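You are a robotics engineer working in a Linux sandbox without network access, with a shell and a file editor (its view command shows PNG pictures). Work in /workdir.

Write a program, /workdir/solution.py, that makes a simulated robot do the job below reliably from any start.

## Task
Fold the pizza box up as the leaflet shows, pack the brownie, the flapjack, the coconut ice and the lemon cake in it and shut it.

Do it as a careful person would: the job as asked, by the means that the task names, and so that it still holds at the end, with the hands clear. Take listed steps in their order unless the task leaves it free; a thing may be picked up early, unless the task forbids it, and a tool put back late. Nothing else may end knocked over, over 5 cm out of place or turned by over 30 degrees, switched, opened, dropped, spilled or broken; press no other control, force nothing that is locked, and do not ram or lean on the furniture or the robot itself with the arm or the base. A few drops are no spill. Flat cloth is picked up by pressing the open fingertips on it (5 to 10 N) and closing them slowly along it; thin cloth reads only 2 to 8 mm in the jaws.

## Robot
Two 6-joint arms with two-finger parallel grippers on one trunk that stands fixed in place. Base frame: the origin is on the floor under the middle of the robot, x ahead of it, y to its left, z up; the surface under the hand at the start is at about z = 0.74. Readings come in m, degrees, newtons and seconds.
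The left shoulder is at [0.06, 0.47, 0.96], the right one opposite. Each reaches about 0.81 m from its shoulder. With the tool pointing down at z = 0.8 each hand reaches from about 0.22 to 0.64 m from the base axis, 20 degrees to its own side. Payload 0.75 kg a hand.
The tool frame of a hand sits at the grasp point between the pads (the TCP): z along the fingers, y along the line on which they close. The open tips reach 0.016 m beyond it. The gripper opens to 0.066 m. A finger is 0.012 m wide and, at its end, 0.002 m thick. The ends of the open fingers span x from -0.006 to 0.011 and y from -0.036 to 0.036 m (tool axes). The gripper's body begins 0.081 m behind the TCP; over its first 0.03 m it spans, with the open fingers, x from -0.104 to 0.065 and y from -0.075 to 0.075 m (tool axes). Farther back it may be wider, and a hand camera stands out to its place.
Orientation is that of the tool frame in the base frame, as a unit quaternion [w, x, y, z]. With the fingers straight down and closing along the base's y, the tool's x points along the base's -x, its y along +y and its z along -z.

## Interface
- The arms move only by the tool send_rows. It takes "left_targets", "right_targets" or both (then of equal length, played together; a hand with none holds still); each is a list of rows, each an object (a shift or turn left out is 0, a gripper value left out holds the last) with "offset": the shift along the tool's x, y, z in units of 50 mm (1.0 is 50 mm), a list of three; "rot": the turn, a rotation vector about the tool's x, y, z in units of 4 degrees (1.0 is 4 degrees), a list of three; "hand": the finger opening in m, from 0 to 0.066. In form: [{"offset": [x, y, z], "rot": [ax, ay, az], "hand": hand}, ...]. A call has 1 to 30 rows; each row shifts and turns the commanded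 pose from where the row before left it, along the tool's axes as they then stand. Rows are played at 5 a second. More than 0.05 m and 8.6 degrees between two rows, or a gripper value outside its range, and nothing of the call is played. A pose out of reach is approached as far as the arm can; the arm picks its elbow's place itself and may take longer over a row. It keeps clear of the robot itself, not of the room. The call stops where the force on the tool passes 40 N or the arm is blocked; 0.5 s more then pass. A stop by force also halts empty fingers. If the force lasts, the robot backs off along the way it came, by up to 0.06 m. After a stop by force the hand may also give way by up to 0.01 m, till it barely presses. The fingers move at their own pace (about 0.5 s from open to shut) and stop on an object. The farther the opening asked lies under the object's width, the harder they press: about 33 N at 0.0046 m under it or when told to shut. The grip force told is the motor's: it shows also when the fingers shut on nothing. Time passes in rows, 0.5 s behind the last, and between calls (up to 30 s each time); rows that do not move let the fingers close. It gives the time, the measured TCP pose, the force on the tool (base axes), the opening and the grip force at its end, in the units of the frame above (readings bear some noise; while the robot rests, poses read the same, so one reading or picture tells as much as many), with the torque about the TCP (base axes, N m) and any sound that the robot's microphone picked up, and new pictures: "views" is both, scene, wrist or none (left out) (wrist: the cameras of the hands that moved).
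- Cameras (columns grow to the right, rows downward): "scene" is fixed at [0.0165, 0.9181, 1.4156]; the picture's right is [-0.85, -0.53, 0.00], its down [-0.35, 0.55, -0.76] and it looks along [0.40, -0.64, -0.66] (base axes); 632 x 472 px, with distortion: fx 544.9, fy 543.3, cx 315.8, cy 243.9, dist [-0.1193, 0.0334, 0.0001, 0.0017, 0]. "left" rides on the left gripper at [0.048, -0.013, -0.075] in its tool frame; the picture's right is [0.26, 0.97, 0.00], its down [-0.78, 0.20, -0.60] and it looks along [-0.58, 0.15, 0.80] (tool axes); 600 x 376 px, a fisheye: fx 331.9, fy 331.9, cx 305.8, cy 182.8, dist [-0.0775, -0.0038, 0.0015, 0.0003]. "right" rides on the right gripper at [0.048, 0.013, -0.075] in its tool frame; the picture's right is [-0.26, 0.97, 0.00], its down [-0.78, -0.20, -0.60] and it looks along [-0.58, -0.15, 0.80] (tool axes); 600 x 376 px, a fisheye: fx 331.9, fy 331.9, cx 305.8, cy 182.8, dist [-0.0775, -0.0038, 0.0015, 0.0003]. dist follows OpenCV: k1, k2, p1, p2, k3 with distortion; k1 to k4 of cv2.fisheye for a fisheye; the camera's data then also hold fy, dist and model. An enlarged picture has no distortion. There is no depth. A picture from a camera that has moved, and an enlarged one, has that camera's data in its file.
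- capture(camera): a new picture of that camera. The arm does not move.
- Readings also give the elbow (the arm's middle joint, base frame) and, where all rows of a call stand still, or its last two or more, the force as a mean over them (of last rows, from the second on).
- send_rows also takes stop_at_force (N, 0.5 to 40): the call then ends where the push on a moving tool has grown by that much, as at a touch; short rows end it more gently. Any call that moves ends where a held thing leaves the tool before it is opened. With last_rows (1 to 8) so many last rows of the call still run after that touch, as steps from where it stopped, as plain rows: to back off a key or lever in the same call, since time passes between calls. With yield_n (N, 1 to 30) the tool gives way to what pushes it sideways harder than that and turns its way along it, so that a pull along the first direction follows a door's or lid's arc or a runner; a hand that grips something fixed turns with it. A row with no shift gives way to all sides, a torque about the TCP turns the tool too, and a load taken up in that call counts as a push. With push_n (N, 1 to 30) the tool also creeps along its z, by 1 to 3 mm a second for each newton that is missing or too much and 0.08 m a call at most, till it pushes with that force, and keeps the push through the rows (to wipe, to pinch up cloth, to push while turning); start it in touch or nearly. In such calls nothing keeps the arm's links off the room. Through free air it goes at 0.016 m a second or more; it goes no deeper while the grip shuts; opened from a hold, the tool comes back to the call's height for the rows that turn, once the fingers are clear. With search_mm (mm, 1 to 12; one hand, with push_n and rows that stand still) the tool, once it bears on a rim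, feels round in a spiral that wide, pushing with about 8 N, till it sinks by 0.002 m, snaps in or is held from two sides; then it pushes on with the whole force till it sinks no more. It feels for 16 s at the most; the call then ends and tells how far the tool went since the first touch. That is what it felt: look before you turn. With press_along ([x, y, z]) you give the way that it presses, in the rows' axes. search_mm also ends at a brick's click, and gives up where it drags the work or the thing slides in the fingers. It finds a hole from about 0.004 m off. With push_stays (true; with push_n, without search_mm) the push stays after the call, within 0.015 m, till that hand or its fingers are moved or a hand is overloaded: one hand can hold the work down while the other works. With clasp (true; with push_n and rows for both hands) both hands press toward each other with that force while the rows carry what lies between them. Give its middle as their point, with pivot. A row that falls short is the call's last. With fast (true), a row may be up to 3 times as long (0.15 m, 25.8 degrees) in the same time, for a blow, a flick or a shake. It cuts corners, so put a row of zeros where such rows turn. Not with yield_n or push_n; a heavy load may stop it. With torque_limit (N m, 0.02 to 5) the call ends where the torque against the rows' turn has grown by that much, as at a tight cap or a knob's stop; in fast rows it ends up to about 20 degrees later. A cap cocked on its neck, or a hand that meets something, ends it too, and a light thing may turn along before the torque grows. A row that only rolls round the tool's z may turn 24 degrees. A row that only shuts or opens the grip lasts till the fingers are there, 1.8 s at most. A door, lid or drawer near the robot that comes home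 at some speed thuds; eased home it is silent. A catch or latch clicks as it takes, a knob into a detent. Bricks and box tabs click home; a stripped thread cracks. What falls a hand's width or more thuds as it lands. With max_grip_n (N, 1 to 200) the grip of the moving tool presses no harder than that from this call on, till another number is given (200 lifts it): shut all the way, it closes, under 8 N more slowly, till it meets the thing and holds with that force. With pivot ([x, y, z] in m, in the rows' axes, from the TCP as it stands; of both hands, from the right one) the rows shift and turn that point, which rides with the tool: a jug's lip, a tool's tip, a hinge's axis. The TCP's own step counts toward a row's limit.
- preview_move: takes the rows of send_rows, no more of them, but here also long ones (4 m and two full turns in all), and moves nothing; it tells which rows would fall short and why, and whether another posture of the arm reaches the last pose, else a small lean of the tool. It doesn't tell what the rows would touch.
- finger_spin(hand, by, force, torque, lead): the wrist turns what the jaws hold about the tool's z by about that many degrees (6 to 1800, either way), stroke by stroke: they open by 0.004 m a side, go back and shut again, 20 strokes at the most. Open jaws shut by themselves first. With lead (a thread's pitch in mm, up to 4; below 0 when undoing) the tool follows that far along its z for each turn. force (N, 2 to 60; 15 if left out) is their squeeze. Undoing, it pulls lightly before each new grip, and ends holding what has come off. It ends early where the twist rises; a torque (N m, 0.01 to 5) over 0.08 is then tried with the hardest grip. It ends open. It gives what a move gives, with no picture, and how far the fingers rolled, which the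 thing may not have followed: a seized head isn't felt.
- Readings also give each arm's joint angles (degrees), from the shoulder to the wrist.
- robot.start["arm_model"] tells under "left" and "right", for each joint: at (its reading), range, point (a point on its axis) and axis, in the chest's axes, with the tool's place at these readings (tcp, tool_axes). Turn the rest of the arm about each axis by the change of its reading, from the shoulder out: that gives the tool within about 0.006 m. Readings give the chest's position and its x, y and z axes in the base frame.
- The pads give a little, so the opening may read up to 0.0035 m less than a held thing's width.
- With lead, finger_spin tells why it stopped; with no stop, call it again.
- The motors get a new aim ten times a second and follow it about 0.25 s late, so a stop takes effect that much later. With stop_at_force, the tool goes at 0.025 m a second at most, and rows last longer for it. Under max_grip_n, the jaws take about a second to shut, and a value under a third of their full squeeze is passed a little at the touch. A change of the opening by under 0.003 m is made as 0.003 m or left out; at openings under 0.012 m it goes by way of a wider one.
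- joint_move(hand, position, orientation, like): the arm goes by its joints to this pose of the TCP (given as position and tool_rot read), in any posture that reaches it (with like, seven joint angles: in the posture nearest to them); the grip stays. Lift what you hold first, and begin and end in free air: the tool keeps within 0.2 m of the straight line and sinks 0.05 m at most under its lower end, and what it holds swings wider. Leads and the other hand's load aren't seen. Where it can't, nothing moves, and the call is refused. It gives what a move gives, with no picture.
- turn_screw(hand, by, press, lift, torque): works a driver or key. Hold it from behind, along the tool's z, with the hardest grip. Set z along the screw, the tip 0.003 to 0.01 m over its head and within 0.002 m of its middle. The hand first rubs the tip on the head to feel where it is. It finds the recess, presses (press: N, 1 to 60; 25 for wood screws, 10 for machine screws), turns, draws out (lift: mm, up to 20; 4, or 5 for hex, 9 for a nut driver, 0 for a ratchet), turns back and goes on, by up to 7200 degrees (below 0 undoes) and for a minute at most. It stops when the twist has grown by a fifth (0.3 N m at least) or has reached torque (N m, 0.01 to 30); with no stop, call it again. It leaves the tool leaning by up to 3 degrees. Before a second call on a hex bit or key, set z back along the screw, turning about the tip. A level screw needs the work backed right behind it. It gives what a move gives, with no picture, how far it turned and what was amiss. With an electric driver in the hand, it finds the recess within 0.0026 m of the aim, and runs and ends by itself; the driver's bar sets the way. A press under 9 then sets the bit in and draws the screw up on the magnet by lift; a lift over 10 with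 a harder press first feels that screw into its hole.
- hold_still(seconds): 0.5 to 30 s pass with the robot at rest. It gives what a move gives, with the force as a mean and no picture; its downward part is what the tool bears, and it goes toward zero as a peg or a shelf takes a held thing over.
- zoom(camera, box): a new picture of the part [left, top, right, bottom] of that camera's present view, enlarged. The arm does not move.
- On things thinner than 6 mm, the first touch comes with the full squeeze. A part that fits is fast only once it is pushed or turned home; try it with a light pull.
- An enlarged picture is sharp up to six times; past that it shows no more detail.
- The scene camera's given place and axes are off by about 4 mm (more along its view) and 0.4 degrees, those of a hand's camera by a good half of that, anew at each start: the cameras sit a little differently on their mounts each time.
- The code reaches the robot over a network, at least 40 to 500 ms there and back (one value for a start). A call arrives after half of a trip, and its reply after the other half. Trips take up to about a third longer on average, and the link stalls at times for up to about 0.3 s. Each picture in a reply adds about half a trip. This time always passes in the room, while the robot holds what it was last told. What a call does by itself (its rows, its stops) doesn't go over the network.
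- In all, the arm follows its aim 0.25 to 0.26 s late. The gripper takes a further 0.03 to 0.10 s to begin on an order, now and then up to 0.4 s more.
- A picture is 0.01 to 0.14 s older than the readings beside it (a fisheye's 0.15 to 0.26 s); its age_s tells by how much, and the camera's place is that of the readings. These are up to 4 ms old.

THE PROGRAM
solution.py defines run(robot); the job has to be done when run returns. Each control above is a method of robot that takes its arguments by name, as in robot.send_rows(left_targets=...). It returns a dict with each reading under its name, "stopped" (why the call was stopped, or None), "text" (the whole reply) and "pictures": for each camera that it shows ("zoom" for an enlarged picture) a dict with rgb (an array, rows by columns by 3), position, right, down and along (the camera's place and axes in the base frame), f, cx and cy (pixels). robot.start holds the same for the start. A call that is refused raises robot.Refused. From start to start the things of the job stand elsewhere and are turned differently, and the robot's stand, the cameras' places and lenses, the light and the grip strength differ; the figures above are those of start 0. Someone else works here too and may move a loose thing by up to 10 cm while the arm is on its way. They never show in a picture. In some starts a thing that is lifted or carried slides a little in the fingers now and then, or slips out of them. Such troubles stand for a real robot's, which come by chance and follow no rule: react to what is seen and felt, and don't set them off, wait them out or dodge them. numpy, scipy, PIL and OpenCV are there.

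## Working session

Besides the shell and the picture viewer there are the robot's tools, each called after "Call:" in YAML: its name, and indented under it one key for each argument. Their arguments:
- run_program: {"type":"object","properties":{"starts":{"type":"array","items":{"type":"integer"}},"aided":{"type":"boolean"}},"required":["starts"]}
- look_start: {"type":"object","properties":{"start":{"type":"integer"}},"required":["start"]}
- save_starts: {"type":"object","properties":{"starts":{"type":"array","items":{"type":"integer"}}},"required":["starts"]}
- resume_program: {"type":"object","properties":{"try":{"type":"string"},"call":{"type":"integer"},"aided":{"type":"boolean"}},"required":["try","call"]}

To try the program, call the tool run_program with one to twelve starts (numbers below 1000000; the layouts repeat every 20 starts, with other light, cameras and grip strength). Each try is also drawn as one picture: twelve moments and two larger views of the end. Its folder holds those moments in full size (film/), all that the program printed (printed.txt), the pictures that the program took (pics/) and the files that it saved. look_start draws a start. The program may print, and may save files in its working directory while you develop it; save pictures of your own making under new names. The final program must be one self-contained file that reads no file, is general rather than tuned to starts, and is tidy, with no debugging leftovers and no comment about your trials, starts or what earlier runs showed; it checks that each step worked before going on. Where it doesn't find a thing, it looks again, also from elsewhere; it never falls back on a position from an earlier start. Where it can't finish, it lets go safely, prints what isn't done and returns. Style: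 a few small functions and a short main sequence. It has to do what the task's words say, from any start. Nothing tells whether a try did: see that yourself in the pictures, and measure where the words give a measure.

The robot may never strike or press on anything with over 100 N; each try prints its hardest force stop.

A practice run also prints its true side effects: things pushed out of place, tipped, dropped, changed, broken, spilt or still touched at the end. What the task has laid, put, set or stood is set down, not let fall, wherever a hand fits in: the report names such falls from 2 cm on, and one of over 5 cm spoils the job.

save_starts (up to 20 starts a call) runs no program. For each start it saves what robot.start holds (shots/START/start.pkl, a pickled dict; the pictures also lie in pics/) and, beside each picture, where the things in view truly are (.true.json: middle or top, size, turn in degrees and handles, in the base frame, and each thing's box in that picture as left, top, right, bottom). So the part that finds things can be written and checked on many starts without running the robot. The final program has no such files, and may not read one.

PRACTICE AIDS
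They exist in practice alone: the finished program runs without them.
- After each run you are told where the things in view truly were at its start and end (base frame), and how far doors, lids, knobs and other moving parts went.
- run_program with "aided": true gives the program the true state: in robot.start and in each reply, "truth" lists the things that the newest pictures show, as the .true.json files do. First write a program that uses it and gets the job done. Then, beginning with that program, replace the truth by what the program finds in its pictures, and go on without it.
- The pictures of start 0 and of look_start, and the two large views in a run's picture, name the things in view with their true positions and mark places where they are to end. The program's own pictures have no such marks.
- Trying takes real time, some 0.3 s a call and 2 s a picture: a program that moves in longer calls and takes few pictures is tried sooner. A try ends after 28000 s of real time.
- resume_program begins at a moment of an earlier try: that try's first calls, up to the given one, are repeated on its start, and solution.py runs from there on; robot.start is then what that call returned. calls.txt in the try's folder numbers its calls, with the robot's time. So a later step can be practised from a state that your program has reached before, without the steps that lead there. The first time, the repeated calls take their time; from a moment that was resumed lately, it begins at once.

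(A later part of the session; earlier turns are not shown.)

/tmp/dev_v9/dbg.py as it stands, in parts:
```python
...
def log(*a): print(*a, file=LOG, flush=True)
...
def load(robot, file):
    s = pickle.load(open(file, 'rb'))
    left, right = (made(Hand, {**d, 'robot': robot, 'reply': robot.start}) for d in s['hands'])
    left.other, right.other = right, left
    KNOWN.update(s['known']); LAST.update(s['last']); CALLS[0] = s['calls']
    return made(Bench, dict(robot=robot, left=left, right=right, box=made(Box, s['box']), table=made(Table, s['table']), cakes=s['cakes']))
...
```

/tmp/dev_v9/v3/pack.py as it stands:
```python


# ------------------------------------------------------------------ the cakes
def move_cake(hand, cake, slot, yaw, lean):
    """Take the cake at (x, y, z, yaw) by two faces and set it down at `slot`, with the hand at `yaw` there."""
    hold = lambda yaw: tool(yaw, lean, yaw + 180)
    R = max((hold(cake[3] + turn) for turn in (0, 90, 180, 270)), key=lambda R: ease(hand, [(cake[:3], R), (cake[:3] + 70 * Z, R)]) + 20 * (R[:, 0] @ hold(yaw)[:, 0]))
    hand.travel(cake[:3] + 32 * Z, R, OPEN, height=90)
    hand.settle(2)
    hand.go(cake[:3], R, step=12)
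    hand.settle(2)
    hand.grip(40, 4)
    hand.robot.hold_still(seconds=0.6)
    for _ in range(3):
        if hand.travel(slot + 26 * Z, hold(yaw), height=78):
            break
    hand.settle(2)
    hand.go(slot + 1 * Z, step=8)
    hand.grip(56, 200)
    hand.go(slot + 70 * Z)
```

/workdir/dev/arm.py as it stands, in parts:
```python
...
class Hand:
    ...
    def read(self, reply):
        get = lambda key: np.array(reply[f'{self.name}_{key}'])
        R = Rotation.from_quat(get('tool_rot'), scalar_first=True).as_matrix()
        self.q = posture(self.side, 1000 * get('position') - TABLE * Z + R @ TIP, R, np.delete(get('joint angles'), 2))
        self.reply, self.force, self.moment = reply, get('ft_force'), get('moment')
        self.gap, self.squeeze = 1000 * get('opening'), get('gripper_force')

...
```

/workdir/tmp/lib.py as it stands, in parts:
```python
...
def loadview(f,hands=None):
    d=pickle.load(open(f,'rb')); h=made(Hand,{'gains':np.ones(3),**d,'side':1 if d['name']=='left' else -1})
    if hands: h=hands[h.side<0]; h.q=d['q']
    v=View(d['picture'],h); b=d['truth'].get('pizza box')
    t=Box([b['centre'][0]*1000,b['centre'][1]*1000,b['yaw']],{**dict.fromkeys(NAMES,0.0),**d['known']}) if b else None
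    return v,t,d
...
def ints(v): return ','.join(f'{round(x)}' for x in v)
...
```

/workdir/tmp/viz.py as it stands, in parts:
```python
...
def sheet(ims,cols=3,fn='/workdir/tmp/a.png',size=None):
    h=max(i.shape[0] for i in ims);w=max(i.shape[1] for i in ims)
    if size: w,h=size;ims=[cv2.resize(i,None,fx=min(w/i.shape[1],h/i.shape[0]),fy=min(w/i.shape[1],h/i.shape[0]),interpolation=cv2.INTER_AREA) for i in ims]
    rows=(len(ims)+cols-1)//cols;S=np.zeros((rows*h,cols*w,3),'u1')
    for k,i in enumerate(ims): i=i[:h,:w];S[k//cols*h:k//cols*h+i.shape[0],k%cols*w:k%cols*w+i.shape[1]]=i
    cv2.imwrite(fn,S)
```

```bash
cd /workdir; cat dev/lid.py dev/pack.py; cat dev/dbg.py
```

```text
# ------------------------------------------------------------------ the lid
def swung(box, angle, flap=None):
    """The box with its lid swung up and over by `angle`: first the back wall stands up, then the lid comes down."""
    return box.bent({'back': min(angle, 90), 'lid': max(angle - 90, 0), 'flap': flap or box.folds['flap']})


def astride(box, tip, lean, gap, which, opening, load=FREE):
    """The waypoint that has the finger toward the lid (which = 1) or the front (-1) at `tip`, leaning toward the lid."""
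    R = tool(box.place[2], lean, box.place[2] + 90)
    return tip - which * R[:, 1] * gap / 2, R, opening, load


def lift_point(box, angle, depth=26, opening=0, pull=0):
    """The hand on the flap's faces, with the lid lifted to `angle`."""
    flap = box.folds['flap']
    tip = swung(box, angle, min(flap, 126 - angle)).point('flap', 0, 316 + depth)
    return astride(box, tip, max(-36, 90 - flap - angle), 0, 0, opening, push(pull * box.axes() @ vec(0, cos(angle), sin(angle))))


def raise_lid(bench):
    """Lift the lid by its flap, with the box pinned, so that the back wall's crease holds it off the table."""
    box, left = bench.box, bench.left
    ways = lambda: [(bench.right, pin_way(box, -86.5, -50, 53)), (left, [lift_point(box, angle) for angle in (0, 30, 60, 85, 106)])]

    def done():
        bench.inspect(0, 230)
        return box.folds['back'] + box.folds['lid'] > 27

    def step():
        bench.prepare(lambda: {0: ways()}, 0, 230)
        start = box.folds['back']
        left.travel(*lift_point(box, start, 110, 34)[:3])
        pin(bench.right, pin_way(box, -86.5, -50, 53), 16)
        left.move(lift_point(box, start, 26, 34))
        left.grip(0, 20)
        box.expect('back', 38, 12)
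        box.expect('lid', 0, 4)
        for angle in np.linspace(start, 106, 12)[1:]:
            left.move(lift_point(box, angle, pull=3), step=25)
        bench.robot.hold_still(seconds=10)
        left.move(*[lift_point(box, angle) for angle in (95, 80, 65, 52)], step=25)
        left.grip(40, 200)
        left.move(lift_point(box, 52, 90, 40))
        unpin(bench.right)

    bench.persist('the lid is not raised', done, step, 3)


def push_way(box, angles):
    """The left hand's shut fingertips on the lid's outer face, sliding toward its crease as it comes down."""
    return [astride(box, swung(box, angle).point('lid', 0, 143 + np.interp(angle, (130, 155), (146, 75)), 0), 33, 4, -1, 0)
            for angle in angles]


def backstop_way(box):
    """From the lid round to behind the back wall."""
    return [(box.at(0, v, z), tool(box.place[2], 28, box.place[2] + 90), 0, FREE) for v, z in ((40, 105), (135, 85), (135, 32), (95, 32))]


def tuck_point(box, angle, reach, depth, z=0, newtons=0, lean=25):
    """The right hand with one fingertip on the lid and the other `reach` from its crease, `depth` below its top."""
    slope = 180 - angle + lean
    gap = min(OPEN, depth / sin(slope))
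    tip = swung(box, angle).point('lid', 0, 143 + reach - gap * cos(slope), 0) + z * Z
    return astride(box, tip, -lean, gap, 1, gap, push(box.axes() @ vec(0, newtons, 0)))


def push_lid(hand, box):
    """Swing the lid over from behind till its flap hangs just before the front wall."""
    start = np.clip(box.folds['back'] + box.folds['lid'] - 25, 20, 50)
    way = push_way(box, (*np.arange(start, 131, 10), 140, 148, 155, 159))
    hand.travel(way[0][0] + box.axes() @ vec(0, 75, 0), way[0][1], 0)
    hand.move(*way, step=14)
    box.expect('back', 90, 3)
    box.expect('lid', 68, 5)


def tuck(hand, other, box):
    """Take the lid over, bend its flap in behind the front wall with the other hand as a backstop, and press it shut."""
    at = lambda *values: tuck_point(box, *values)
    hand.travel(*at(161, 212, 30, 60, 0, 18)[:3], height=160)
    hand.look().follow(box, 0, 0)
    hand.move(at(161, 212, 30, 45, 0, 18), at(161, 212, 30, 6, 0, 18))
    hand.settle(1.5)
    hand.move(at(161, 198, 30, 1, 0, 16), step=5, max_grip_n=12)
    other.move(*backstop_way(box)[:-1])
    other.move(backstop_way(box)[-1], step=8)
    for values in ((161, 186, 30, 0, 1), (161, 178, 31, 0, 1.5), (161, 170, 32, 0, 2), (161, 165, 32, 0, 2.5),
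                   (164, 165, 32, 0, 2.5), (167, 165, 31, 0, 2.5), (170, 165, 30, 0, 2.5)):
        hand.move(at(*values), step=4)
    for values in ((170, 178, 28), (171, 190, 24), (174, 205, 20), (178, 210, 20), (180, 210, 20), (182, 210, 20)):
        hand.move(at(*values), step=5)
    other.go(other.goal()[0] + box.axes() @ vec(0, 60, 40))
    other.park()
    hand.move(at(180, 210, 20, 10), at(180, 210, 20, 100))


def shut_lid(bench):
    box, viewpoint = bench.box, (-90, 40, 0)
    ways = lambda: [(bench.left, push_way(box, (20, 60, 100, 130, 159)) + backstop_way(box)),
                    (bench.right, [tuck_point(box, *values) for values in
                                   ((161, 212, 30, 60, 0, 18), (161, 198, 30, 0, 0, 16), (161, 165, 32), (180, 210, 20))])]

    def done():
        bench.inspect(*viewpoint)
        return box.folds['back'] + box.folds['lid'] > 175 and box.folds['flap'] > 75

    def step():
        bench.prepare(lambda: {0: ways()}, *viewpoint)
        try:
            push_lid(bench.left, box)
            tuck(bench.right, bench.left, box)
        finally:
            box.folds.update(back=88, lid=92, flap=88)
            box.doubts = {'back': 3, 'lid': 6, 'flap': 5}
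            box.outcomes = [dict(back=back, lid=lid, flap=flap)
                            for back, lid, flap in ((88, 80, 30), (88, 68, 58), (60, 47, 58), (48, 40, 58), (38, 10, 58))]

    bench.persist('the lid is not shut', done, step, 4)


# ------------------------------------------------------------------ the cakes
SLOTS = {'brownie': (33, 32), 'flapjack': (-33, 32), 'coconut ice': (33, -28), 'lemon cake': (-33, -28)}
LOOKOUTS = ((330, -170, 0), (400, -300, 60), (420, -100, -70), (260, -260, 0), (300, -40, -50), (300, -360, 50))


def survey(bench):
    """Calibrate the arms on the flat blank, find the cakes and map the table."""
    bench.right.park()
    bench.box, views = calibrate([bench.left, bench.right])
    for view in views:
        view.develop()
    for i, (x, y, yaw) in enumerate(LOOKOUTS):
        bench.right.travel(vec(x, y, 220), tool(yaw), OPEN)
        views.append(bench.right.look())
        if i >= 2:
            bench.cakes, match = find_cakes([view for view in views if view.hand is bench.right])
            if match > 0.4:
                bench.table = Table(views, bench.box, bench.cakes.values())
                return
    raise Trouble('the cakes are not to be seen clearly')


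def cake_grips(hand, cake, lean):
    """The four ways to stand at a cake at (x, y, z, yaw) with the fingers on two of its faces."""
    return {(hand, lean, i): [(hand, [(vec(*cake[:2], z), tool(yaw, lean, yaw + 180), OPEN, FREE) for z in (80, cake[2])])]
            for i, yaw in enumerate(cake[3] + vec(90, 0, 180, -90))}


def in_box(box, cake):
    return abs((cake[:3] - box.at(0, 0)) @ box.axes())[:2].max() < 62


def spot(bench, hand, name):
    """Look for a cake round where it is thought to be, and note its place; tells whether it is seen."""
    view = hand.look()
    cake, _ = find_cake([view], name, bench.cakes[name], 150, bench.cakes[name][2] - THICK / 2)
    base = 3 if in_box(bench.box, cake) else SLAB * (bench.table.off_slab(cake) < 0)
    cake, match = find_cake([view], name, cake, 15, base)
    if match > 0.35:
        bench.cakes[name] = cake
    return match > 0.35


def seek(bench, name):
    """Search the slab, the box and the table between them for a cake that is not where it was."""
    box, right = bench.box, bench.right
    bench.left.park()
    for x, y, yaw in ((*(bench.cakes[name][:2] - (30, 60)), 60), (box.place[0] - 30, -60, 90), *LOOKOUTS):
        with suppress(Stopped):
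            right.travel(vec(x, y, 170), tool(yaw), OPEN)
            if spot(bench, right, name):
                return
    raise Trouble(f'the {name} is not to be seen')


def take(bench, hand, lean, name):
    """Line the hand up over a cake, checking by eye, and grip it gently; returns the pose in which it was gripped."""
    grips = cake_grips(hand, bench.cakes[name], lean)
    yaw = bench.cakes[name][3] + (90, 0, 180, -90)[bench.choose(grips)[2]]
    hand.travel(bench.cakes[name][:3] + 28 * Z, tool(yaw, lean, yaw + 180), OPEN)
    for _ in range(4):
        hand.settle(2)
        aimed = bench.cakes[name]
        if not spot(bench, hand, name):
            seek(bench, name)
            break
        cake = bench.cakes[name]
        turn = (cake[3] - yaw + 45) % 90 - 45
        p, R, yaw = cake[:3], tool(yaw + turn, lean, yaw + turn + 180), yaw + turn
        hand.go(p + 28 * Z, R)
        if norm(cake[:2] - aimed[:2]) < 6 and abs(turn) < 8:
            hand.go(p, R, step=12)
            hand.grip(36, 4)
            hand.play([(hand.aim, None, FREE)] * 2)
            if 38 < hand.gap < 52:
                return p, R
            break
    raise Stopped(f'the {name} is not in the fingers')


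def release(hand, p, R):
    hand.go(p + Z, R, step=8)
    hand.grip(56, 200)
    hand.go(p + 30 * Z, R)


def pack_cake(bench, name):
    box, view = bench.box, (0, 60)
    slot = lambda: np.r_[box.at(*SLOTS[name], 3 + THICK / 2), box.place[2]]

    def step():
        reach = {(hand, lean): bench.room(cake_grips(hand, bench.cakes[name], lean))
                 for hand in (bench.right, bench.left) for lean in (24, 12, 30)}
        styles = [style for style, room in reach.items() if room >= min(ENOUGH, max(reach.values()))]
        puts = lambda: {key: way for hand, lean in styles for key, way in cake_grips(hand, slot(), lean).items()}
        bench.inspect(*view)
        hand, lean, i = bench.prepare(puts, *view)
        p, R = puts()[hand, lean, i][0][1][1][:2]
        hand.other.park()
        source = take(bench, hand, lean, name)
        try:
            hand.travel(p + 64 * Z, R, height=78)
            hand.settle(2)
        except Stopped:
            hand.travel(source[0] + 20 * Z, source[1], height=78)
            release(hand, *source)
            raise
        if hand.gap > 38:
            release(hand, p, R)
        bench.cakes[name] = slot()
        hand.go(p + 70 * Z, R, OPEN)
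        if not spot(bench, hand, name):
            bench.cakes[name] = np.r_[(p + source[0]) / 2, 0]
            seek(bench, name)

    bench.persist(f'the {name} is not in the box', lambda: in_box(box, bench.cakes[name]), step, 5)



import pickle, time, os, glob, traceback
np.set_printoptions(suppress=True, linewidth=200, precision=1)
LOG = open('log.txt', 'w')
START = int(re.findall(r'start(\d+)', os.getcwd())[0])
TRUE = {'left side': 'near side', 'right side': 'far side', 'left front ear': 'near front ear', 'right front ear': 'far front ear', 'left back ear': 'near back ear',
        'right back ear': 'far back ear', 'front wall': 'front', 'wall top': 'top', 'inner wall': 'inner', 'back wall': 'back', 'lid': 'lid', 'left lid wing': 'near wing',
        'right lid wing': 'far wing', 'lid flap': 'flap'}
SHORT = {'near side': 'NS', 'far side': 'FS', 'near front ear': 'nf', 'far front ear': 'ff', 'near back ear': 'nb', 'far back ear': 'fb', 'front': 'F', 'top': 'T', 'inner': 'I',
         'back': 'B', 'lid': 'lid', 'near wing': 'nw', 'far wing': 'fw', 'flap': 'fl', 'floor': ''}
KNOWN, SHOWN, LAST, CALLS, VERBOSE, CLOCK = {}, {}, {}, [0], [True], [0]
def log(*a): print(*a, file=LOG, flush=True)
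def truth(reply):
    T = {t['name'].replace('pizza box ', ''): t for t in reply.get('truth', [])}
    for k in ('brownie', 'flapjack', 'coconut ice', 'lemon cake', 'square cake slab'):
        if k in T and k in LAST and norm(np.subtract(T[k]['centre'], LAST[k]['centre'])) > 0.012 and T[k]['centre'][2] < 0.765: log('  MOVED', k, LAST[k]['centre'], T[k]['centre'], T[k]['yaw'], T[k]['tilt'])
    LAST.update(T)
    KNOWN.update({TRUE[k]: t['now'] for k, t in T.items() if k in TRUE and 'now' in t})
    return T
def true_box():
    b = LAST.get('pizza box')
    return b and Box([b['centre'][0] * 1000, b['centre'][1] * 1000, b['yaw']], {**dict.fromkeys(NAMES, 0.0), **KNOWN})
def angles(reply):
    T = truth(reply); s = ''
    for k, v in KNOWN.items():
        if abs(v - SHOWN.get(k, 0)) > 1.5: s += f' {SHORT[k]}={v:.0f}'; SHOWN[k] = v
    if 'pizza box' in T:
        b = T['pizza box']; t = f' [{b["centre"][0]*1000:.0f},{b["centre"][1]*1000:.0f},{b["yaw"]:.0f}' + (f' tilt{b["tilt"]}]' if b['tilt'] else ']')
        if t != SHOWN.get('box'): s += t; SHOWN['box'] = t
    return s
def ints(v): return ','.join(f'{round(x)}' for x in v)
def trace(h):
    (p, R), (g, G) = h.pose(), h.goal(); r = h.reply
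    words = [l[:100] for l in r['text'].split('\n') if any(w in l for w in ('sound', 'heard', 'click', 'thud', 'clear of'))]
    log(f'{h.name[0]}#{CALLS[0]} @{ints(g)} e{ints(p - g)} F{ints(h.force)} M{ints(100 * np.array(r[h.name + "_moment"])[:2])} a{ints(10 * rotvec(R @ G.T)[:2])} g{h.gap:.1f}/{h.squeeze:.0f}{angles(r)}', *words)
class Counted:
    def __init__(s, robot): s.robot, s.start, s.Refused = robot, robot.start, robot.Refused
    def __getattr__(s, k):
        f = getattr(s.robot, k)
        def call(**o):
            CALLS[0] += 1
            try: r = f(**o)
            except s.Refused as e: log('  REFUSED', k, str(e)[:200]); raise
            truth(r); CLOCK[0] = r.get('t', CLOCK[0])
            if r.get('stopped'): log('  STOP', CALLS[0], r['stopped'][:90])
            if 'out of reach' in r.get('text', ''): log('  REACH', CALLS[0], [l[60:260] for l in r['text'].split('\n') if 'reach' in l])
            if 'heard' in r.get('text', ''): log('  HEARD', CALLS[0], [l[:80] for l in r['text'].split('\n') if 'heard' in l])
            return r
        return call
def wrap(owner, name):
    """Decorator: f(original, *args) replaces owner.name."""
    def deco(f):
        if owner is None: old = globals()[name]; globals()[name] = lambda *a, **k: f(old, *a, **k)
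        else: old = getattr(owner, name); setattr(owner, name, lambda *a, **k: f(old, *a, **k))
    return deco
@wrap(Hand, 'play')
def _(old, self, steps, **o):
    try: return old(self, steps, **o)
    except Stopped as e: log('  STOPPED', e); raise
    finally:
        trace(self); DATA.append((self.name, self.sent, self.q, self.force, self.moment, self.gap, self.load))
        if len(DATA) % 20 == 0: pickle.dump(DATA, open('data.pkl', 'wb'))
@wrap(Hand, 'look')
def _(old, self):
    v = old(self); v.call = CALLS[0]
    pickle.dump(dict(picture=v.picture, name=self.name, q=v.q, mount=self.mount, offsets=self.offsets, mount_error=self.mount_error, gains=self.gains, t=self.reply['t'], gap=self.gap,
                     truth=dict(LAST), known=dict(KNOWN), box=BENCH and BENCH[0].box and vars(BENCH[0].box)), open(f'view{CALLS[0]:04d}.pkl', 'wb'))
    return v
@wrap(View, 'follow')
def _(old, self, box, *a):
    ok, t = old(self, box, *a), true_box()
    folds = ' '.join(f'{SHORT[k]}={t.folds[k]:.0f}' + (f'({box.folds[k] - t.folds[k]:+.0f})' if abs(box.folds[k] - t.folds[k]) > 3.5 else '') for k in NAMES if abs(t.folds[k]) > 1 or abs(box.folds[k]) > 1) if t else \
        ' '.join(f'{SHORT[k]}={box.folds[k]:.0f}' for k in box.doubts)
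    log('  seen' if ok else '  UNSEEN', self.call, f'[{ints((t or box).place)}] e{ints(box.place - (t or box).place)}', 'n' + ints(self.agreement(box)), folds)
    return ok
@wrap(Straddle, 'leave')
def _(old, self): log('  reached', round(self.reached), 'from', round(self.rest)); old(self)
@wrap(Straddle, 'share')
def _(old, self):
    s = old(self)
    if s != SHOWN.get('share'): log('  share', round(s, 1)); SHOWN['share'] = s
    return s
@wrap(Straddle, 'pull')
def _(old, self, d): log('  carry pull'); old(self, d)
@wrap(Bench, 'carry')
def _(old, self, way, place): log('  carry', ints(place)); old(self, way, place)
@wrap(Bench, 'prepare')
def _(old, self, options, *a):
    key = old(self, options, *a); here = self.box.place[None]
    log('  room', round(self.rooms(options(), here).max()), round(self.box_room(here)[0]), str([getattr(k, 'name', k) for k in key]).replace(' ', '') if key else ''); return key
@wrap(None, 'crease')
def _(old, bench, name, *a): log('--', name); old(bench, name, *a)
@wrap(None, 'adjust')
def _(old, hands, box, sightings):
    m = old(hands, box, sightings); ADJ[:] = [s[-1] for s in sightings], m; return m
@wrap(None, 'calibrate')
def _(old, hands):
    try: box, views = old(hands)
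    finally: log('  cal', ints(ADJ[0]), ints(ADJ[1]), hands[0].offsets, hands[1].offsets)
    if true_box(): log('  cal place', box.place - true_box().place)
    return box, views
@wrap(None, 'spot')
def _(old, bench, hand, name):
    ok, t, c = old(bench, hand, name), LAST.get(name), bench.cakes[name]
    log('  cake', name[:4], 'seen' if ok else 'UNSEEN', CALLS[0], ints(c), 'e' + ints([*(c[:2] - 1000 * np.array(t['centre'][:2])), (c[3] - t['yaw'] + 45) % 90 - 45]) if t else ''); return ok
@wrap(None, 'find_cakes')
def _(old, views):
    cakes, m = old(views); log('  cakes', round(m, 2), *[ints(c[:2] - 1000 * np.array(LAST[n]['centre'][:2])) for n, c in cakes.items() if n in LAST]); return cakes, m
@wrap(None, 'fold_ear')
def _(old, bench, name, *a): log('--', name); old(bench, name, *a)
@wrap(None, 'tuck')
def _(old, *a):
    if START in FAIL_TUCK and not SHOWN.get('failed'): SHOWN['failed'] = 1; log('  STOP injected at 0 N'); raise Stopped('injected')
    old(*a)
ADJ, BENCH, DATA = [], [], []
def snap(robot, cam='scene'): robot.capture(camera=cam)
def save(name, bench):
    """Checkpoint for resume_program."""
    state = dict(hands=[{k: v for k, v in vars(h).items() if k not in ('robot', 'reply', 'other')} for h in (bench.left, bench.right)], known=KNOWN, last=LAST, calls=CALLS[0],
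                 box=vars(bench.box), table=vars(bench.table), cakes=bench.cakes)
    pickle.dump(state, open(f'ck_{name}.pkl', 'wb')); log('CKPT', name, CALLS[0], f't{CLOCK[0]:.0f}')
def made(cls, d):
    o = cls.__new__(cls); vars(o).update(d); return o
def load(robot, file):
    s = pickle.load(open(file, 'rb'))
    left, right = (made(Hand, {**d, 'robot': robot, 'reply': robot.start}) for d in s['hands'])
    left.other, right.other = right, left
    KNOWN.update(s['known']); LAST.update(s['last']); CALLS[0] = s['calls']
    return made(Bench, dict(robot=robot, left=left, right=right, box=made(Box, s['box']), table=made(Table, s['table']), cakes=s['cakes']))
def run(robot):
    robot, names = Counted(robot), [f.__name__ for f in STEPS]
    truth(robot.start)
    if robot.start['t'] > 0:
        tag = open('/workdir/dev/resume.txt').read().split()
        bench, names = load(robot, glob.glob(f'/workdir/runs/{tag[0]}_start{START}/ck_{tag[1]}.pkl')[0]), tag[2:] or names[names.index(tag[1]) + 1:]
    else:
        bench, names = Bench(robot), names[:names.index(UPTO) + 1]
    BENCH.append(bench)
    while names:
        name = names.pop(0)
        try:
            log('---', name)
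            globals()[name](bench)
            save(name, bench)
        except Exception as e:
            log('TROUBLE', repr(e), '' if isinstance(e, Trouble) else traceback.format_exc())
            bench.withdraw()
            names = ['fold_lid'] * ('fold_lid' in names and name != 'survey')
    bench.withdraw()
```

```bash
cd /workdir; cat tmp/lib.py; cat tmp/c1.py; cat tmp/ed.py; ls runs/069_start103 | head -50; ls runs/069_start118 | head -50; ls shots | head -60
```

```text
import sys,glob,pickle,os,json
for f in ('arm','see','cake','cal','room','ops','lid','pack','main'): exec(open(f'/workdir/dev/{f}.py').read())
sys.path.insert(0,'/workdir/tmp'); from viz import sheet
np.set_printoptions(suppress=True, linewidth=200, precision=1)
def made(cls, d):
    o = cls.__new__(cls); vars(o).update(d); return o
def loadview(f,hands=None):
    d=pickle.load(open(f,'rb')); h=made(Hand,{'gains':np.ones(3),**d,'side':1 if d['name']=='left' else -1})
    if hands: h=hands[h.side<0]; h.q=d['q']
    v=View(d['picture'],h); b=d['truth'].get('pizza box')
    t=Box([b['centre'][0]*1000,b['centre'][1]*1000,b['yaw']],{**dict.fromkeys(NAMES,0.0),**d['known']}) if b else None
    return v,t,d
def loadbench(f):
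    s=pickle.load(open(f,'rb')); L,R=(made(Hand,{'gains':np.ones(3),**d}) for d in s['hands'])
    L.other,R.other=R,L
    return made(Bench,dict(left=L,right=R,box=made(Box,{'outcomes':[],**s['box']}),table=made(Table,s['table']),cakes=s['cakes']))
def ints(v): return ','.join(f'{round(x)}' for x in v)
SH={'near side': 'NS', 'far side': 'FS', 'near front ear': 'nf', 'far front ear': 'ff', 'near back ear': 'nb', 'far back ear': 'fb', 'front': 'F', 'top': 'T', 'inner': 'I','back': 'B', 'lid': 'lid', 'near wing': 'nw', 'far wing': 'fw', 'flap': 'fl', 'floor': ''}

def survey_of(run,n):
    d=f'/workdir/runs/{run}_start{n}'; b=loadbench(d+'/ck_survey.pkl'); calls=pickle.load(open(d+'/ck_survey.pkl','rb'))['calls']
    V=[loadview(f,(b.left,b.right))[0] for f in sorted(glob.glob(d+'/view*')) if int(f[-8:-4])<=calls]
    if run=='059':
        for v in V[:16]: v.develop(); v.balance()
        for v in V: v.develop()
    return b,V
def cloud(gap):
    B=lambda x0,x1,y0,y1,z0,z1: np.stack(np.meshgrid(*[np.linspace(a,b,int(abs(b-a)/8)+2) for a,b in ((x0,x1),(y0,y1),(z0,z1))]),-1).reshape(-1,3)
    P=[B(-22,18,-75,75,-114,-88),B(40,64,-28,28,-110,-86),B(-115,-30,-24,24,-154,-105),B(-35,35,-35,35,-260,-114)]
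    for z in np.arange(0,88,8): 
        w=min(28,6+.344*z); P+=[B(-w,w,s*gap/2,s*(gap/2+2+min(26,.445*z)),-z,-z) for s in (1,-1)]
    return np.concatenate(P)
def apart(a,b):
    from scipy.spatial import cKDTree
    return cKDTree(a[0]+cloud(a[2] or 0)@a[1].T).query(b[0]+cloud(b[2] or 0)@b[1].T)[0].min()
exec(open('/workdir/tmp/lib.py').read())
ims=[]
for a in sys.argv[2:]:
    n,c=a.split(':'); F=sorted(glob.glob(f'/workdir/runs/{sys.argv[1]}_start{n}/view*.pkl')); v,t,d=loadview(F[int(c)])
    im=np.clip(v.rgb,0,255)[...,::-1].astype('u1').copy(); cv2.putText(im,f'{a} {d["name"]} {np.round(d["gains"],2)}',(5,370),0,.7,(0,255,0),2); ims.append(im)
sheet(ims,4,size=(450,282))
def sub(f,a,b):
    f='/workdir/dev/'+f+'.py'; s=open(f).read(); assert s.count(a)==1,(f,s.count(a),a); open(f,'w').write(s.replace(a,b))
def between(f,a,b,new):
    f='/workdir/dev/'+f+'.py'; s=open(f).read(); assert s.count(a)==1,(f,s.count(a),a); i=s.index(a); j=s.index(b,i) if b else len(s); open(f,'w').write(s[:i]+new+s[j:])
calls.txt
data.pkl
film
film.png
log.txt
pics
printed.txt
solution.py
view0007.pkl
view0010.pkl
view0013.pkl
view0016.pkl
view0019.pkl
view0022.pkl
view0025.pkl
view0028.pkl
view0031.pkl
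view0034.pkl
view0038.pkl
view0041.pkl
view0044.pkl
view0047.pkl
view0051.pkl
view0054.pkl
view0058.pkl
view0061.pkl
view0064.pkl
view0067.pkl
view0070.pkl
calls.txt
data.pkl
film
film.png
log.txt
pics
printed.txt
solution.py
view0007.pkl
view0010.pkl
view0013.pkl
view0016.pkl
view0019.pkl
view0022.pkl
view0025.pkl
view0028.pkl
view0031.pkl
view0034.pkl
view0038.pkl
view0041.pkl
view0044.pkl
view0047.pkl
view0051.pkl
view0054.pkl
view0058.pkl
view0061.pkl
view0064.pkl
view0067.pkl
view0070.pkl
view0073.pkl
0
1
10
11
12
13
14
15
16
17
18
19
2
3
4
5
6
7
8
9
```

```bash
cd /workdir/tmp; cat > c2.py <<'E'
exec(open('/workdir/tmp/lib.py').read())
ims=[]
for a in sys.argv[2:]:
    n,c=a.split(':'); F=sorted(glob.glob(f'/workdir/runs/{sys.argv[1]}_start{n}/view*.pkl')); v,t,d=loadview(F[int(c)])
    im=v.picture['rgb'][...,::-1].astype('u1').copy(); cv2.putText(im,f'{a} {d["name"]}',(5,370),0,.7,(0,255,0),2); ims.append(im)
sheet(ims,3,size=(600,376))
E
python3 c2.py 069 118:16 118:17 118:18 118:19 118:20 118:21 103:0 103:2 103:6; cat ../runs/069_start103/log.txt | grep -v '^[lr]#' | head; cat ../runs/069_start118/log.txt | grep -v '^[lr]#' | head
```

```text
--- survey
  REACH 71 ["w 11 (row 11: the arm would meet the robot's body; short by 0.009 m and 6.0 degrees)"]
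  STOPPED the left arm was held up
  cal   [0. 0. 0. 0. 0. 0.] [0. 0. 0. 0. 0. 0.]
TROUBLE Stopped('the left arm was held up') 
--- survey
  cal 205,166,165,102,114,118,166,143,91,169,143,133,96,154,110 3,2,2,1,2,3,1,2,3,1,1,1,1,2,1 [ 1.   0.  -0.1 -2.7 -0.1 -0.2] [ 0.8  0.3 -0.5 -1.7 -0.  -1.8]
  cal place [-0.1  0.4 -0.5]
  cakes 0.08 -1,1 1,0 -2,5 10,-4
  cakes 0.15 -1,1 1,0 0,3 10,-4
  cakes 0.13 -1,1 1,0 0,3 10,-4
  cakes 0.11 1,1 1,0 0,3 10,-4
TROUBLE Trouble('the cakes are not to be seen clearly') 
```

View /workdir/tmp/a.png

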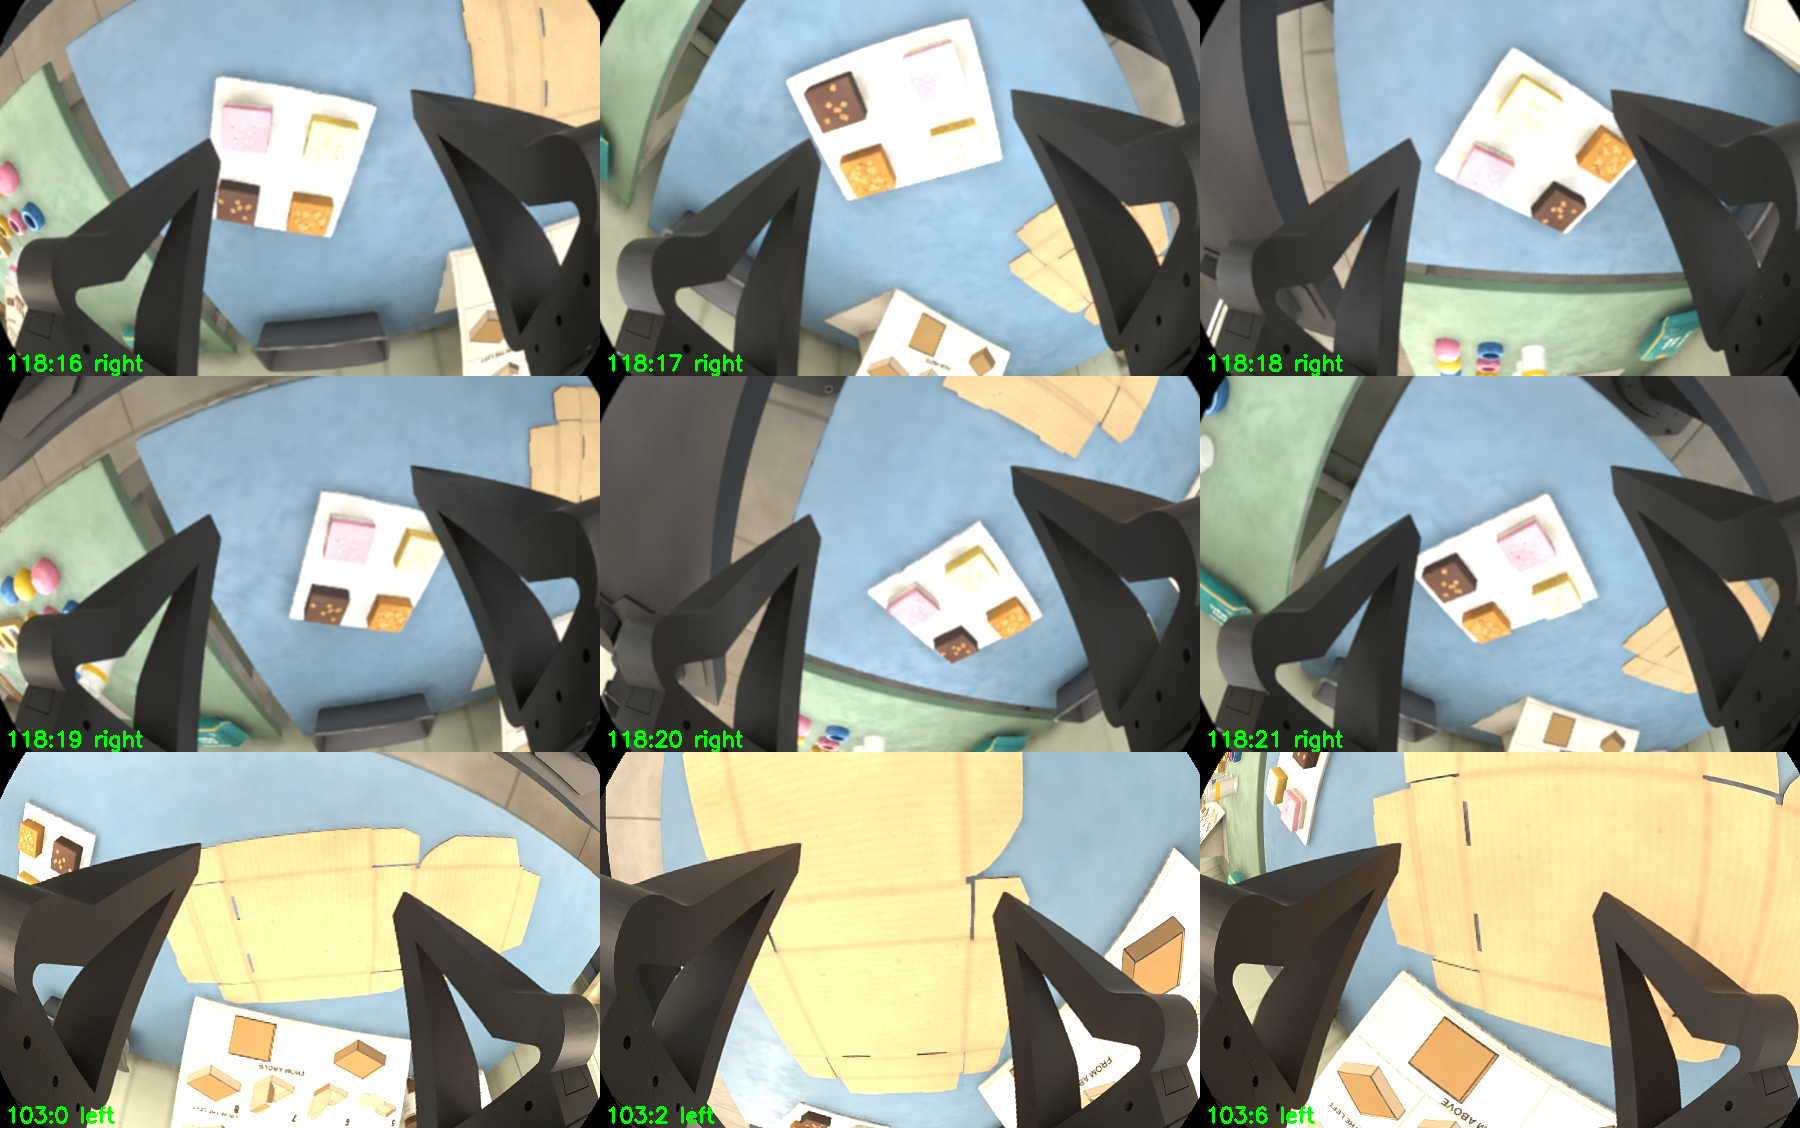

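```bash
cd /workdir/tmp; cat > c3.py <<'E'
exec(open('/workdir/tmp/lib.py').read())
seen={}
for d in sorted(glob.glob('/workdir/runs/0[56]*_start*')):
    F=sorted(glob.glob(d+'/view*.pkl'))
    if len(F)>16 and int(F[0][-8:-4])<12: seen[int(d.split('start')[1])]=F
for n,F in sorted(seen.items()):
    s=f'{n:4d}'
    for idx in ((0,1,2,3),(10,11,12,13)):
        T,C=[],[]
        for i in idx:
            p=pickle.load(open(F[i],'rb'))['picture']['rgb'].astype(float)
            w=(p[...,0]-p[...,2])/(p.sum(2)+60)
            T.append(p[(w<-0.04)&(p[...,1]>70)]); C.append(p[(w>0.08)&(p[...,1]>90)])
        T,C=np.median(np.concatenate(T),0),np.median(np.concatenate(C),0)
        s+=f' | T {ints(T)} ({T[0]/T[1]:.2f},{T[2]/T[1]:.2f}) C {ints(C)} ({C[0]/C[1]:.2f},{C[2]/C[1]:.2f}) C/T {C[0]/T[0]:.2f},{C[1]/T[1]:.2f},{C[2]/T[2]:.2f}'
    print(s)
E
python3 c3.py
```

```text
   0 | T 122,149,169 (0.82,1.13) C 209,175,129 (1.19,0.74) C/T 1.71,1.17,0.76 | T 119,147,168 (0.81,1.14) C 212,177,131 (1.20,0.74) C/T 1.78,1.20,0.78
   1 | T 141,173,196 (0.82,1.13) C 240,211,160 (1.14,0.76) C/T 1.70,1.22,0.82 | T 146,173,194 (0.84,1.12) C 241,205,152 (1.18,0.74) C/T 1.65,1.18,0.78
   2 | T 126,151,165 (0.83,1.09) C 222,184,131 (1.21,0.71) C/T 1.76,1.22,0.79 | T 107,130,143 (0.82,1.10) C 201,162,115 (1.24,0.71) C/T 1.88,1.25,0.80
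   3 | T 125,163,190 (0.77,1.17) C 207,194,150 (1.07,0.77) C/T 1.66,1.19,0.79 | T 131,157,174 (0.83,1.11) C 224,191,140 (1.17,0.73) C/T 1.71,1.22,0.80
   4 | T 138,180,207 (0.77,1.15) C 236,212,163 (1.11,0.77) C/T 1.71,1.18,0.79 | T 133,166,185 (0.80,1.11) C 227,195,144 (1.16,0.74) C/T 1.71,1.17,0.78
   5 | T 112,129,137 (0.87,1.06) C 195,152,105 (1.28,0.69) C/T 1.74,1.18,0.77 | T 126,152,165 (0.83,1.09) C 220,180,127 (1.22,0.71) C/T 1.75,1.18,0.77
   6 | T 95,108,116 (0.88,1.07) C 176,134,90 (1.31,0.67) C/T 1.85,1.24,0.78 | T 116,135,146 (0.86,1.08) C 211,168,119 (1.26,0.71) C/T 1.82,1.24,0.82
   7 | T 111,132,140 (0.84,1.06) C 193,155,106 (1.25,0.68) C/T 1.74,1.17,0.76 | T 121,149,162 (0.81,1.09) C 221,188,135 (1.18,0.72) C/T 1.83,1.26,0.83
   8 | T 136,163,190 (0.83,1.17) C 230,193,151 (1.19,0.78) C/T 1.69,1.18,0.79 | T 126,160,186 (0.79,1.16) C 223,192,148 (1.16,0.77) C/T 1.77,1.20,0.80
   9 | T 112,137,155 (0.82,1.13) C 207,171,125 (1.21,0.73) C/T 1.85,1.25,0.81 | T 124,149,162 (0.83,1.09) C 223,180,127 (1.24,0.71) C/T 1.80,1.21,0.78
  10 | T 109,128,145 (0.85,1.13) C 200,156,115 (1.28,0.74) C/T 1.83,1.22,0.79 | T 112,140,166 (0.80,1.19) C 196,167,131 (1.17,0.78) C/T 1.75,1.19,0.79
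  11 | T 142,176,205 (0.81,1.16) C 237,204,156 (1.16,0.76) C/T 1.67,1.16,0.76 | T 130,164,191 (0.79,1.16) C 230,198,152 (1.16,0.77) C/T 1.77,1.21,0.80
  12 | T 107,126,145 (0.85,1.15) C 180,145,110 (1.24,0.76) C/T 1.68,1.15,0.76 | T 128,154,179 (0.83,1.16) C 222,186,143 (1.19,0.77) C/T 1.73,1.21,0.80
  13 | T 107,123,136 (0.87,1.11) C 183,143,102 (1.28,0.71) C/T 1.71,1.16,0.75 | T 135,166,188 (0.81,1.13) C 242,202,150 (1.20,0.74) C/T 1.79,1.22,0.80
  14 | T 113,147,166 (0.77,1.13) C 198,176,129 (1.12,0.73) C/T 1.75,1.20,0.78 | T 98,119,132 (0.82,1.11) C 176,146,105 (1.21,0.72) C/T 1.80,1.23,0.80
  15 | T 124,148,161 (0.84,1.09) C 207,170,121 (1.22,0.71) C/T 1.67,1.15,0.75 | T 130,151,167 (0.86,1.11) C 218,176,127 (1.24,0.72) C/T 1.68,1.17,0.76
  16 | T 130,154,171 (0.84,1.11) C 216,178,130 (1.21,0.73) C/T 1.66,1.16,0.76 | T 145,178,204 (0.81,1.15) C 253,216,164 (1.17,0.76) C/T 1.74,1.21,0.80
  17 | T 119,137,151 (0.87,1.10) C 213,165,119 (1.29,0.72) C/T 1.79,1.20,0.79 | T 105,129,147 (0.81,1.14) C 180,148,109 (1.22,0.74) C/T 1.71,1.15,0.74
  18 | T 129,153,162 (0.84,1.06) C 226,186,128 (1.22,0.69) C/T 1.75,1.22,0.79 | T 129,152,161 (0.85,1.06) C 221,177,121 (1.25,0.68) C/T 1.71,1.16,0.75
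  19 | T 105,138,161 (0.76,1.17) C 185,162,122 (1.14,0.75) C/T 1.76,1.17,0.76 | T 109,134,148 (0.81,1.10) C 190,159,114 (1.19,0.72) C/T 1.74,1.19,0.77
 100 | T 134,164,184 (0.82,1.12) C 226,197,148 (1.15,0.75) C/T 1.69,1.20,0.80 | T 137,175,201 (0.78,1.15) C 232,207,157 (1.12,0.76) C/T 1.69,1.18,0.78
 101 | T 122,149,168 (0.82,1.13) C 213,180,134 (1.18,0.74) C/T 1.75,1.21,0.80 | T 135,164,190 (0.82,1.16) C 232,194,148 (1.20,0.76) C/T 1.72,1.18,0.78
 103 | T 179,208,221 (0.86,1.06) C 255,246,174 (1.04,0.71) C/T 1.42,1.18,0.79 | T 141,167,178 (0.84,1.07) C 231,191,135 (1.21,0.71) C/T 1.64,1.14,0.76
 104 | T 125,152,171 (0.82,1.12) C 210,174,129 (1.21,0.74) C/T 1.68,1.14,0.75 | T 110,138,155 (0.80,1.12) C 194,163,119 (1.19,0.73) C/T 1.76,1.18,0.77
 106 | T 107,126,140 (0.85,1.11) C 191,150,108 (1.27,0.72) C/T 1.79,1.19,0.77 | T 121,141,155 (0.86,1.10) C 214,169,120 (1.27,0.71) C/T 1.77,1.20,0.77
 108 | T 124,153,170 (0.81,1.11) C 221,183,133 (1.21,0.73) C/T 1.78,1.20,0.78 | T 123,153,171 (0.80,1.12) C 212,178,131 (1.19,0.74) C/T 1.72,1.16,0.77
 109 | T 124,154,178 (0.81,1.16) C 216,188,144 (1.15,0.77) C/T 1.74,1.22,0.81 | T 123,157,184 (0.78,1.17) C 209,185,143 (1.13,0.77) C/T 1.70,1.18,0.78
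 111 | T 130,159,184 (0.82,1.16) C 211,177,133 (1.19,0.75) C/T 1.62,1.11,0.72 | T 117,138,155 (0.85,1.12) C 197,157,116 (1.25,0.74) C/T 1.68,1.14,0.75
 112 | T 114,149,176 (0.77,1.18) C 203,177,136 (1.15,0.77) C/T 1.78,1.19,0.77 | T 122,159,179 (0.77,1.13) C 218,190,143 (1.15,0.75) C/T 1.79,1.19,0.80
 114 | T 127,159,180 (0.80,1.13) C 222,188,140 (1.18,0.74) C/T 1.75,1.18,0.78 | T 132,169,193 (0.78,1.14) C 225,197,149 (1.14,0.76) C/T 1.70,1.17,0.77
 115 | T 120,145,163 (0.83,1.12) C 209,170,125 (1.23,0.74) C/T 1.74,1.17,0.77 | T 123,153,175 (0.80,1.14) C 221,185,137 (1.19,0.74) C/T 1.80,1.21,0.78
 118 | T 140,169,190 (0.83,1.12) C 230,198,149 (1.16,0.75) C/T 1.64,1.17,0.78 | T 148,179,200 (0.83,1.12) C 247,212,158 (1.17,0.75) C/T 1.67,1.18,0.79
```

```bash
cd /workdir/tmp; grep -h "cake " ../runs/069_start100/log.txt | head -20; grep -h "cake " ../runs/069_start106/log.txt | head -20; cat > c4.py <<'E'
exec(open('/workdir/tmp/lib.py').read())
ims=[]
for a in sys.argv[2:]:
    n,name=a.split(':'); L=[l.split() for l in open(f'/workdir/runs/{sys.argv[1]}_start{n}/log.txt') if l.startswith('  cake '+name)]
    for l in (L[0],L[-1]):
        v,t,d=loadview(f'/workdir/runs/{sys.argv[1]}_start{n}/view{int(l[3]):04d}.pkl')
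        im=v.picture['rgb'][...,::-1].astype('u1').copy(); cv2.putText(im,f'{a} {d["name"]}',(5,370),0,.7,(0,255,0),2); ims.append(im)
sheet(ims,4,size=(480,300))
E
python3 c4.py 069 100:lemo 100:coco 114:lemo 114:coco 106:lemo 106:brow
```

```text
  cake brow seen 870 483,-174,19,2 e5,1,2
  cake brow seen 884 339,76,14,2 e1,2,2
  cake flap seen 893 479,-87,19,2 e1,2,0
  cake flap seen 906 270,79,14,2 e1,2,2
  cake coco seen 916 381,-174,19,3 e3,1,-1
  cake coco seen 930 338,23,14,88 e1,4,-2
  cake lemo seen 940 382,-89,19,2 e4,0,2
  MOVED lemon cake [0.27, 0.015, 0.817] [0.272, 0.015, 0.754] -180.0 0
  cake lemo seen 952 274,25,14,2 e2,10,2
  MOVED lemon cake [0.272, 0.015, 0.754] [0.274, 0.027, 0.754] -179.0 0
  MOVED lemon cake [0.274, 0.027, 0.754] [0.274, 0.013, 0.754] -179.0 0
  cake brow seen 879 416,-96,19,22 e-1,0,0
  cake brow seen 893 310,67,14,2 e-1,0,0
  cake flap seen 902 337,-132,19,24 e-1,-2,-1
  cake flap seen 914 246,63,14,2 e0,0,2
  cake coco seen 923 456,-187,19,27 e-1,0,0
  cake coco seen 937 311,7,14,88 e-1,0,-2
  cake lemo seen 949 376,-221,19,24 e-2,1,0
  MOVED lemon cake [0.252, 0.004, 0.819] [0.251, 0.002, 0.756] 90.0 0
  cake lemo seen 961 251,2,14,2 e0,0,2
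```

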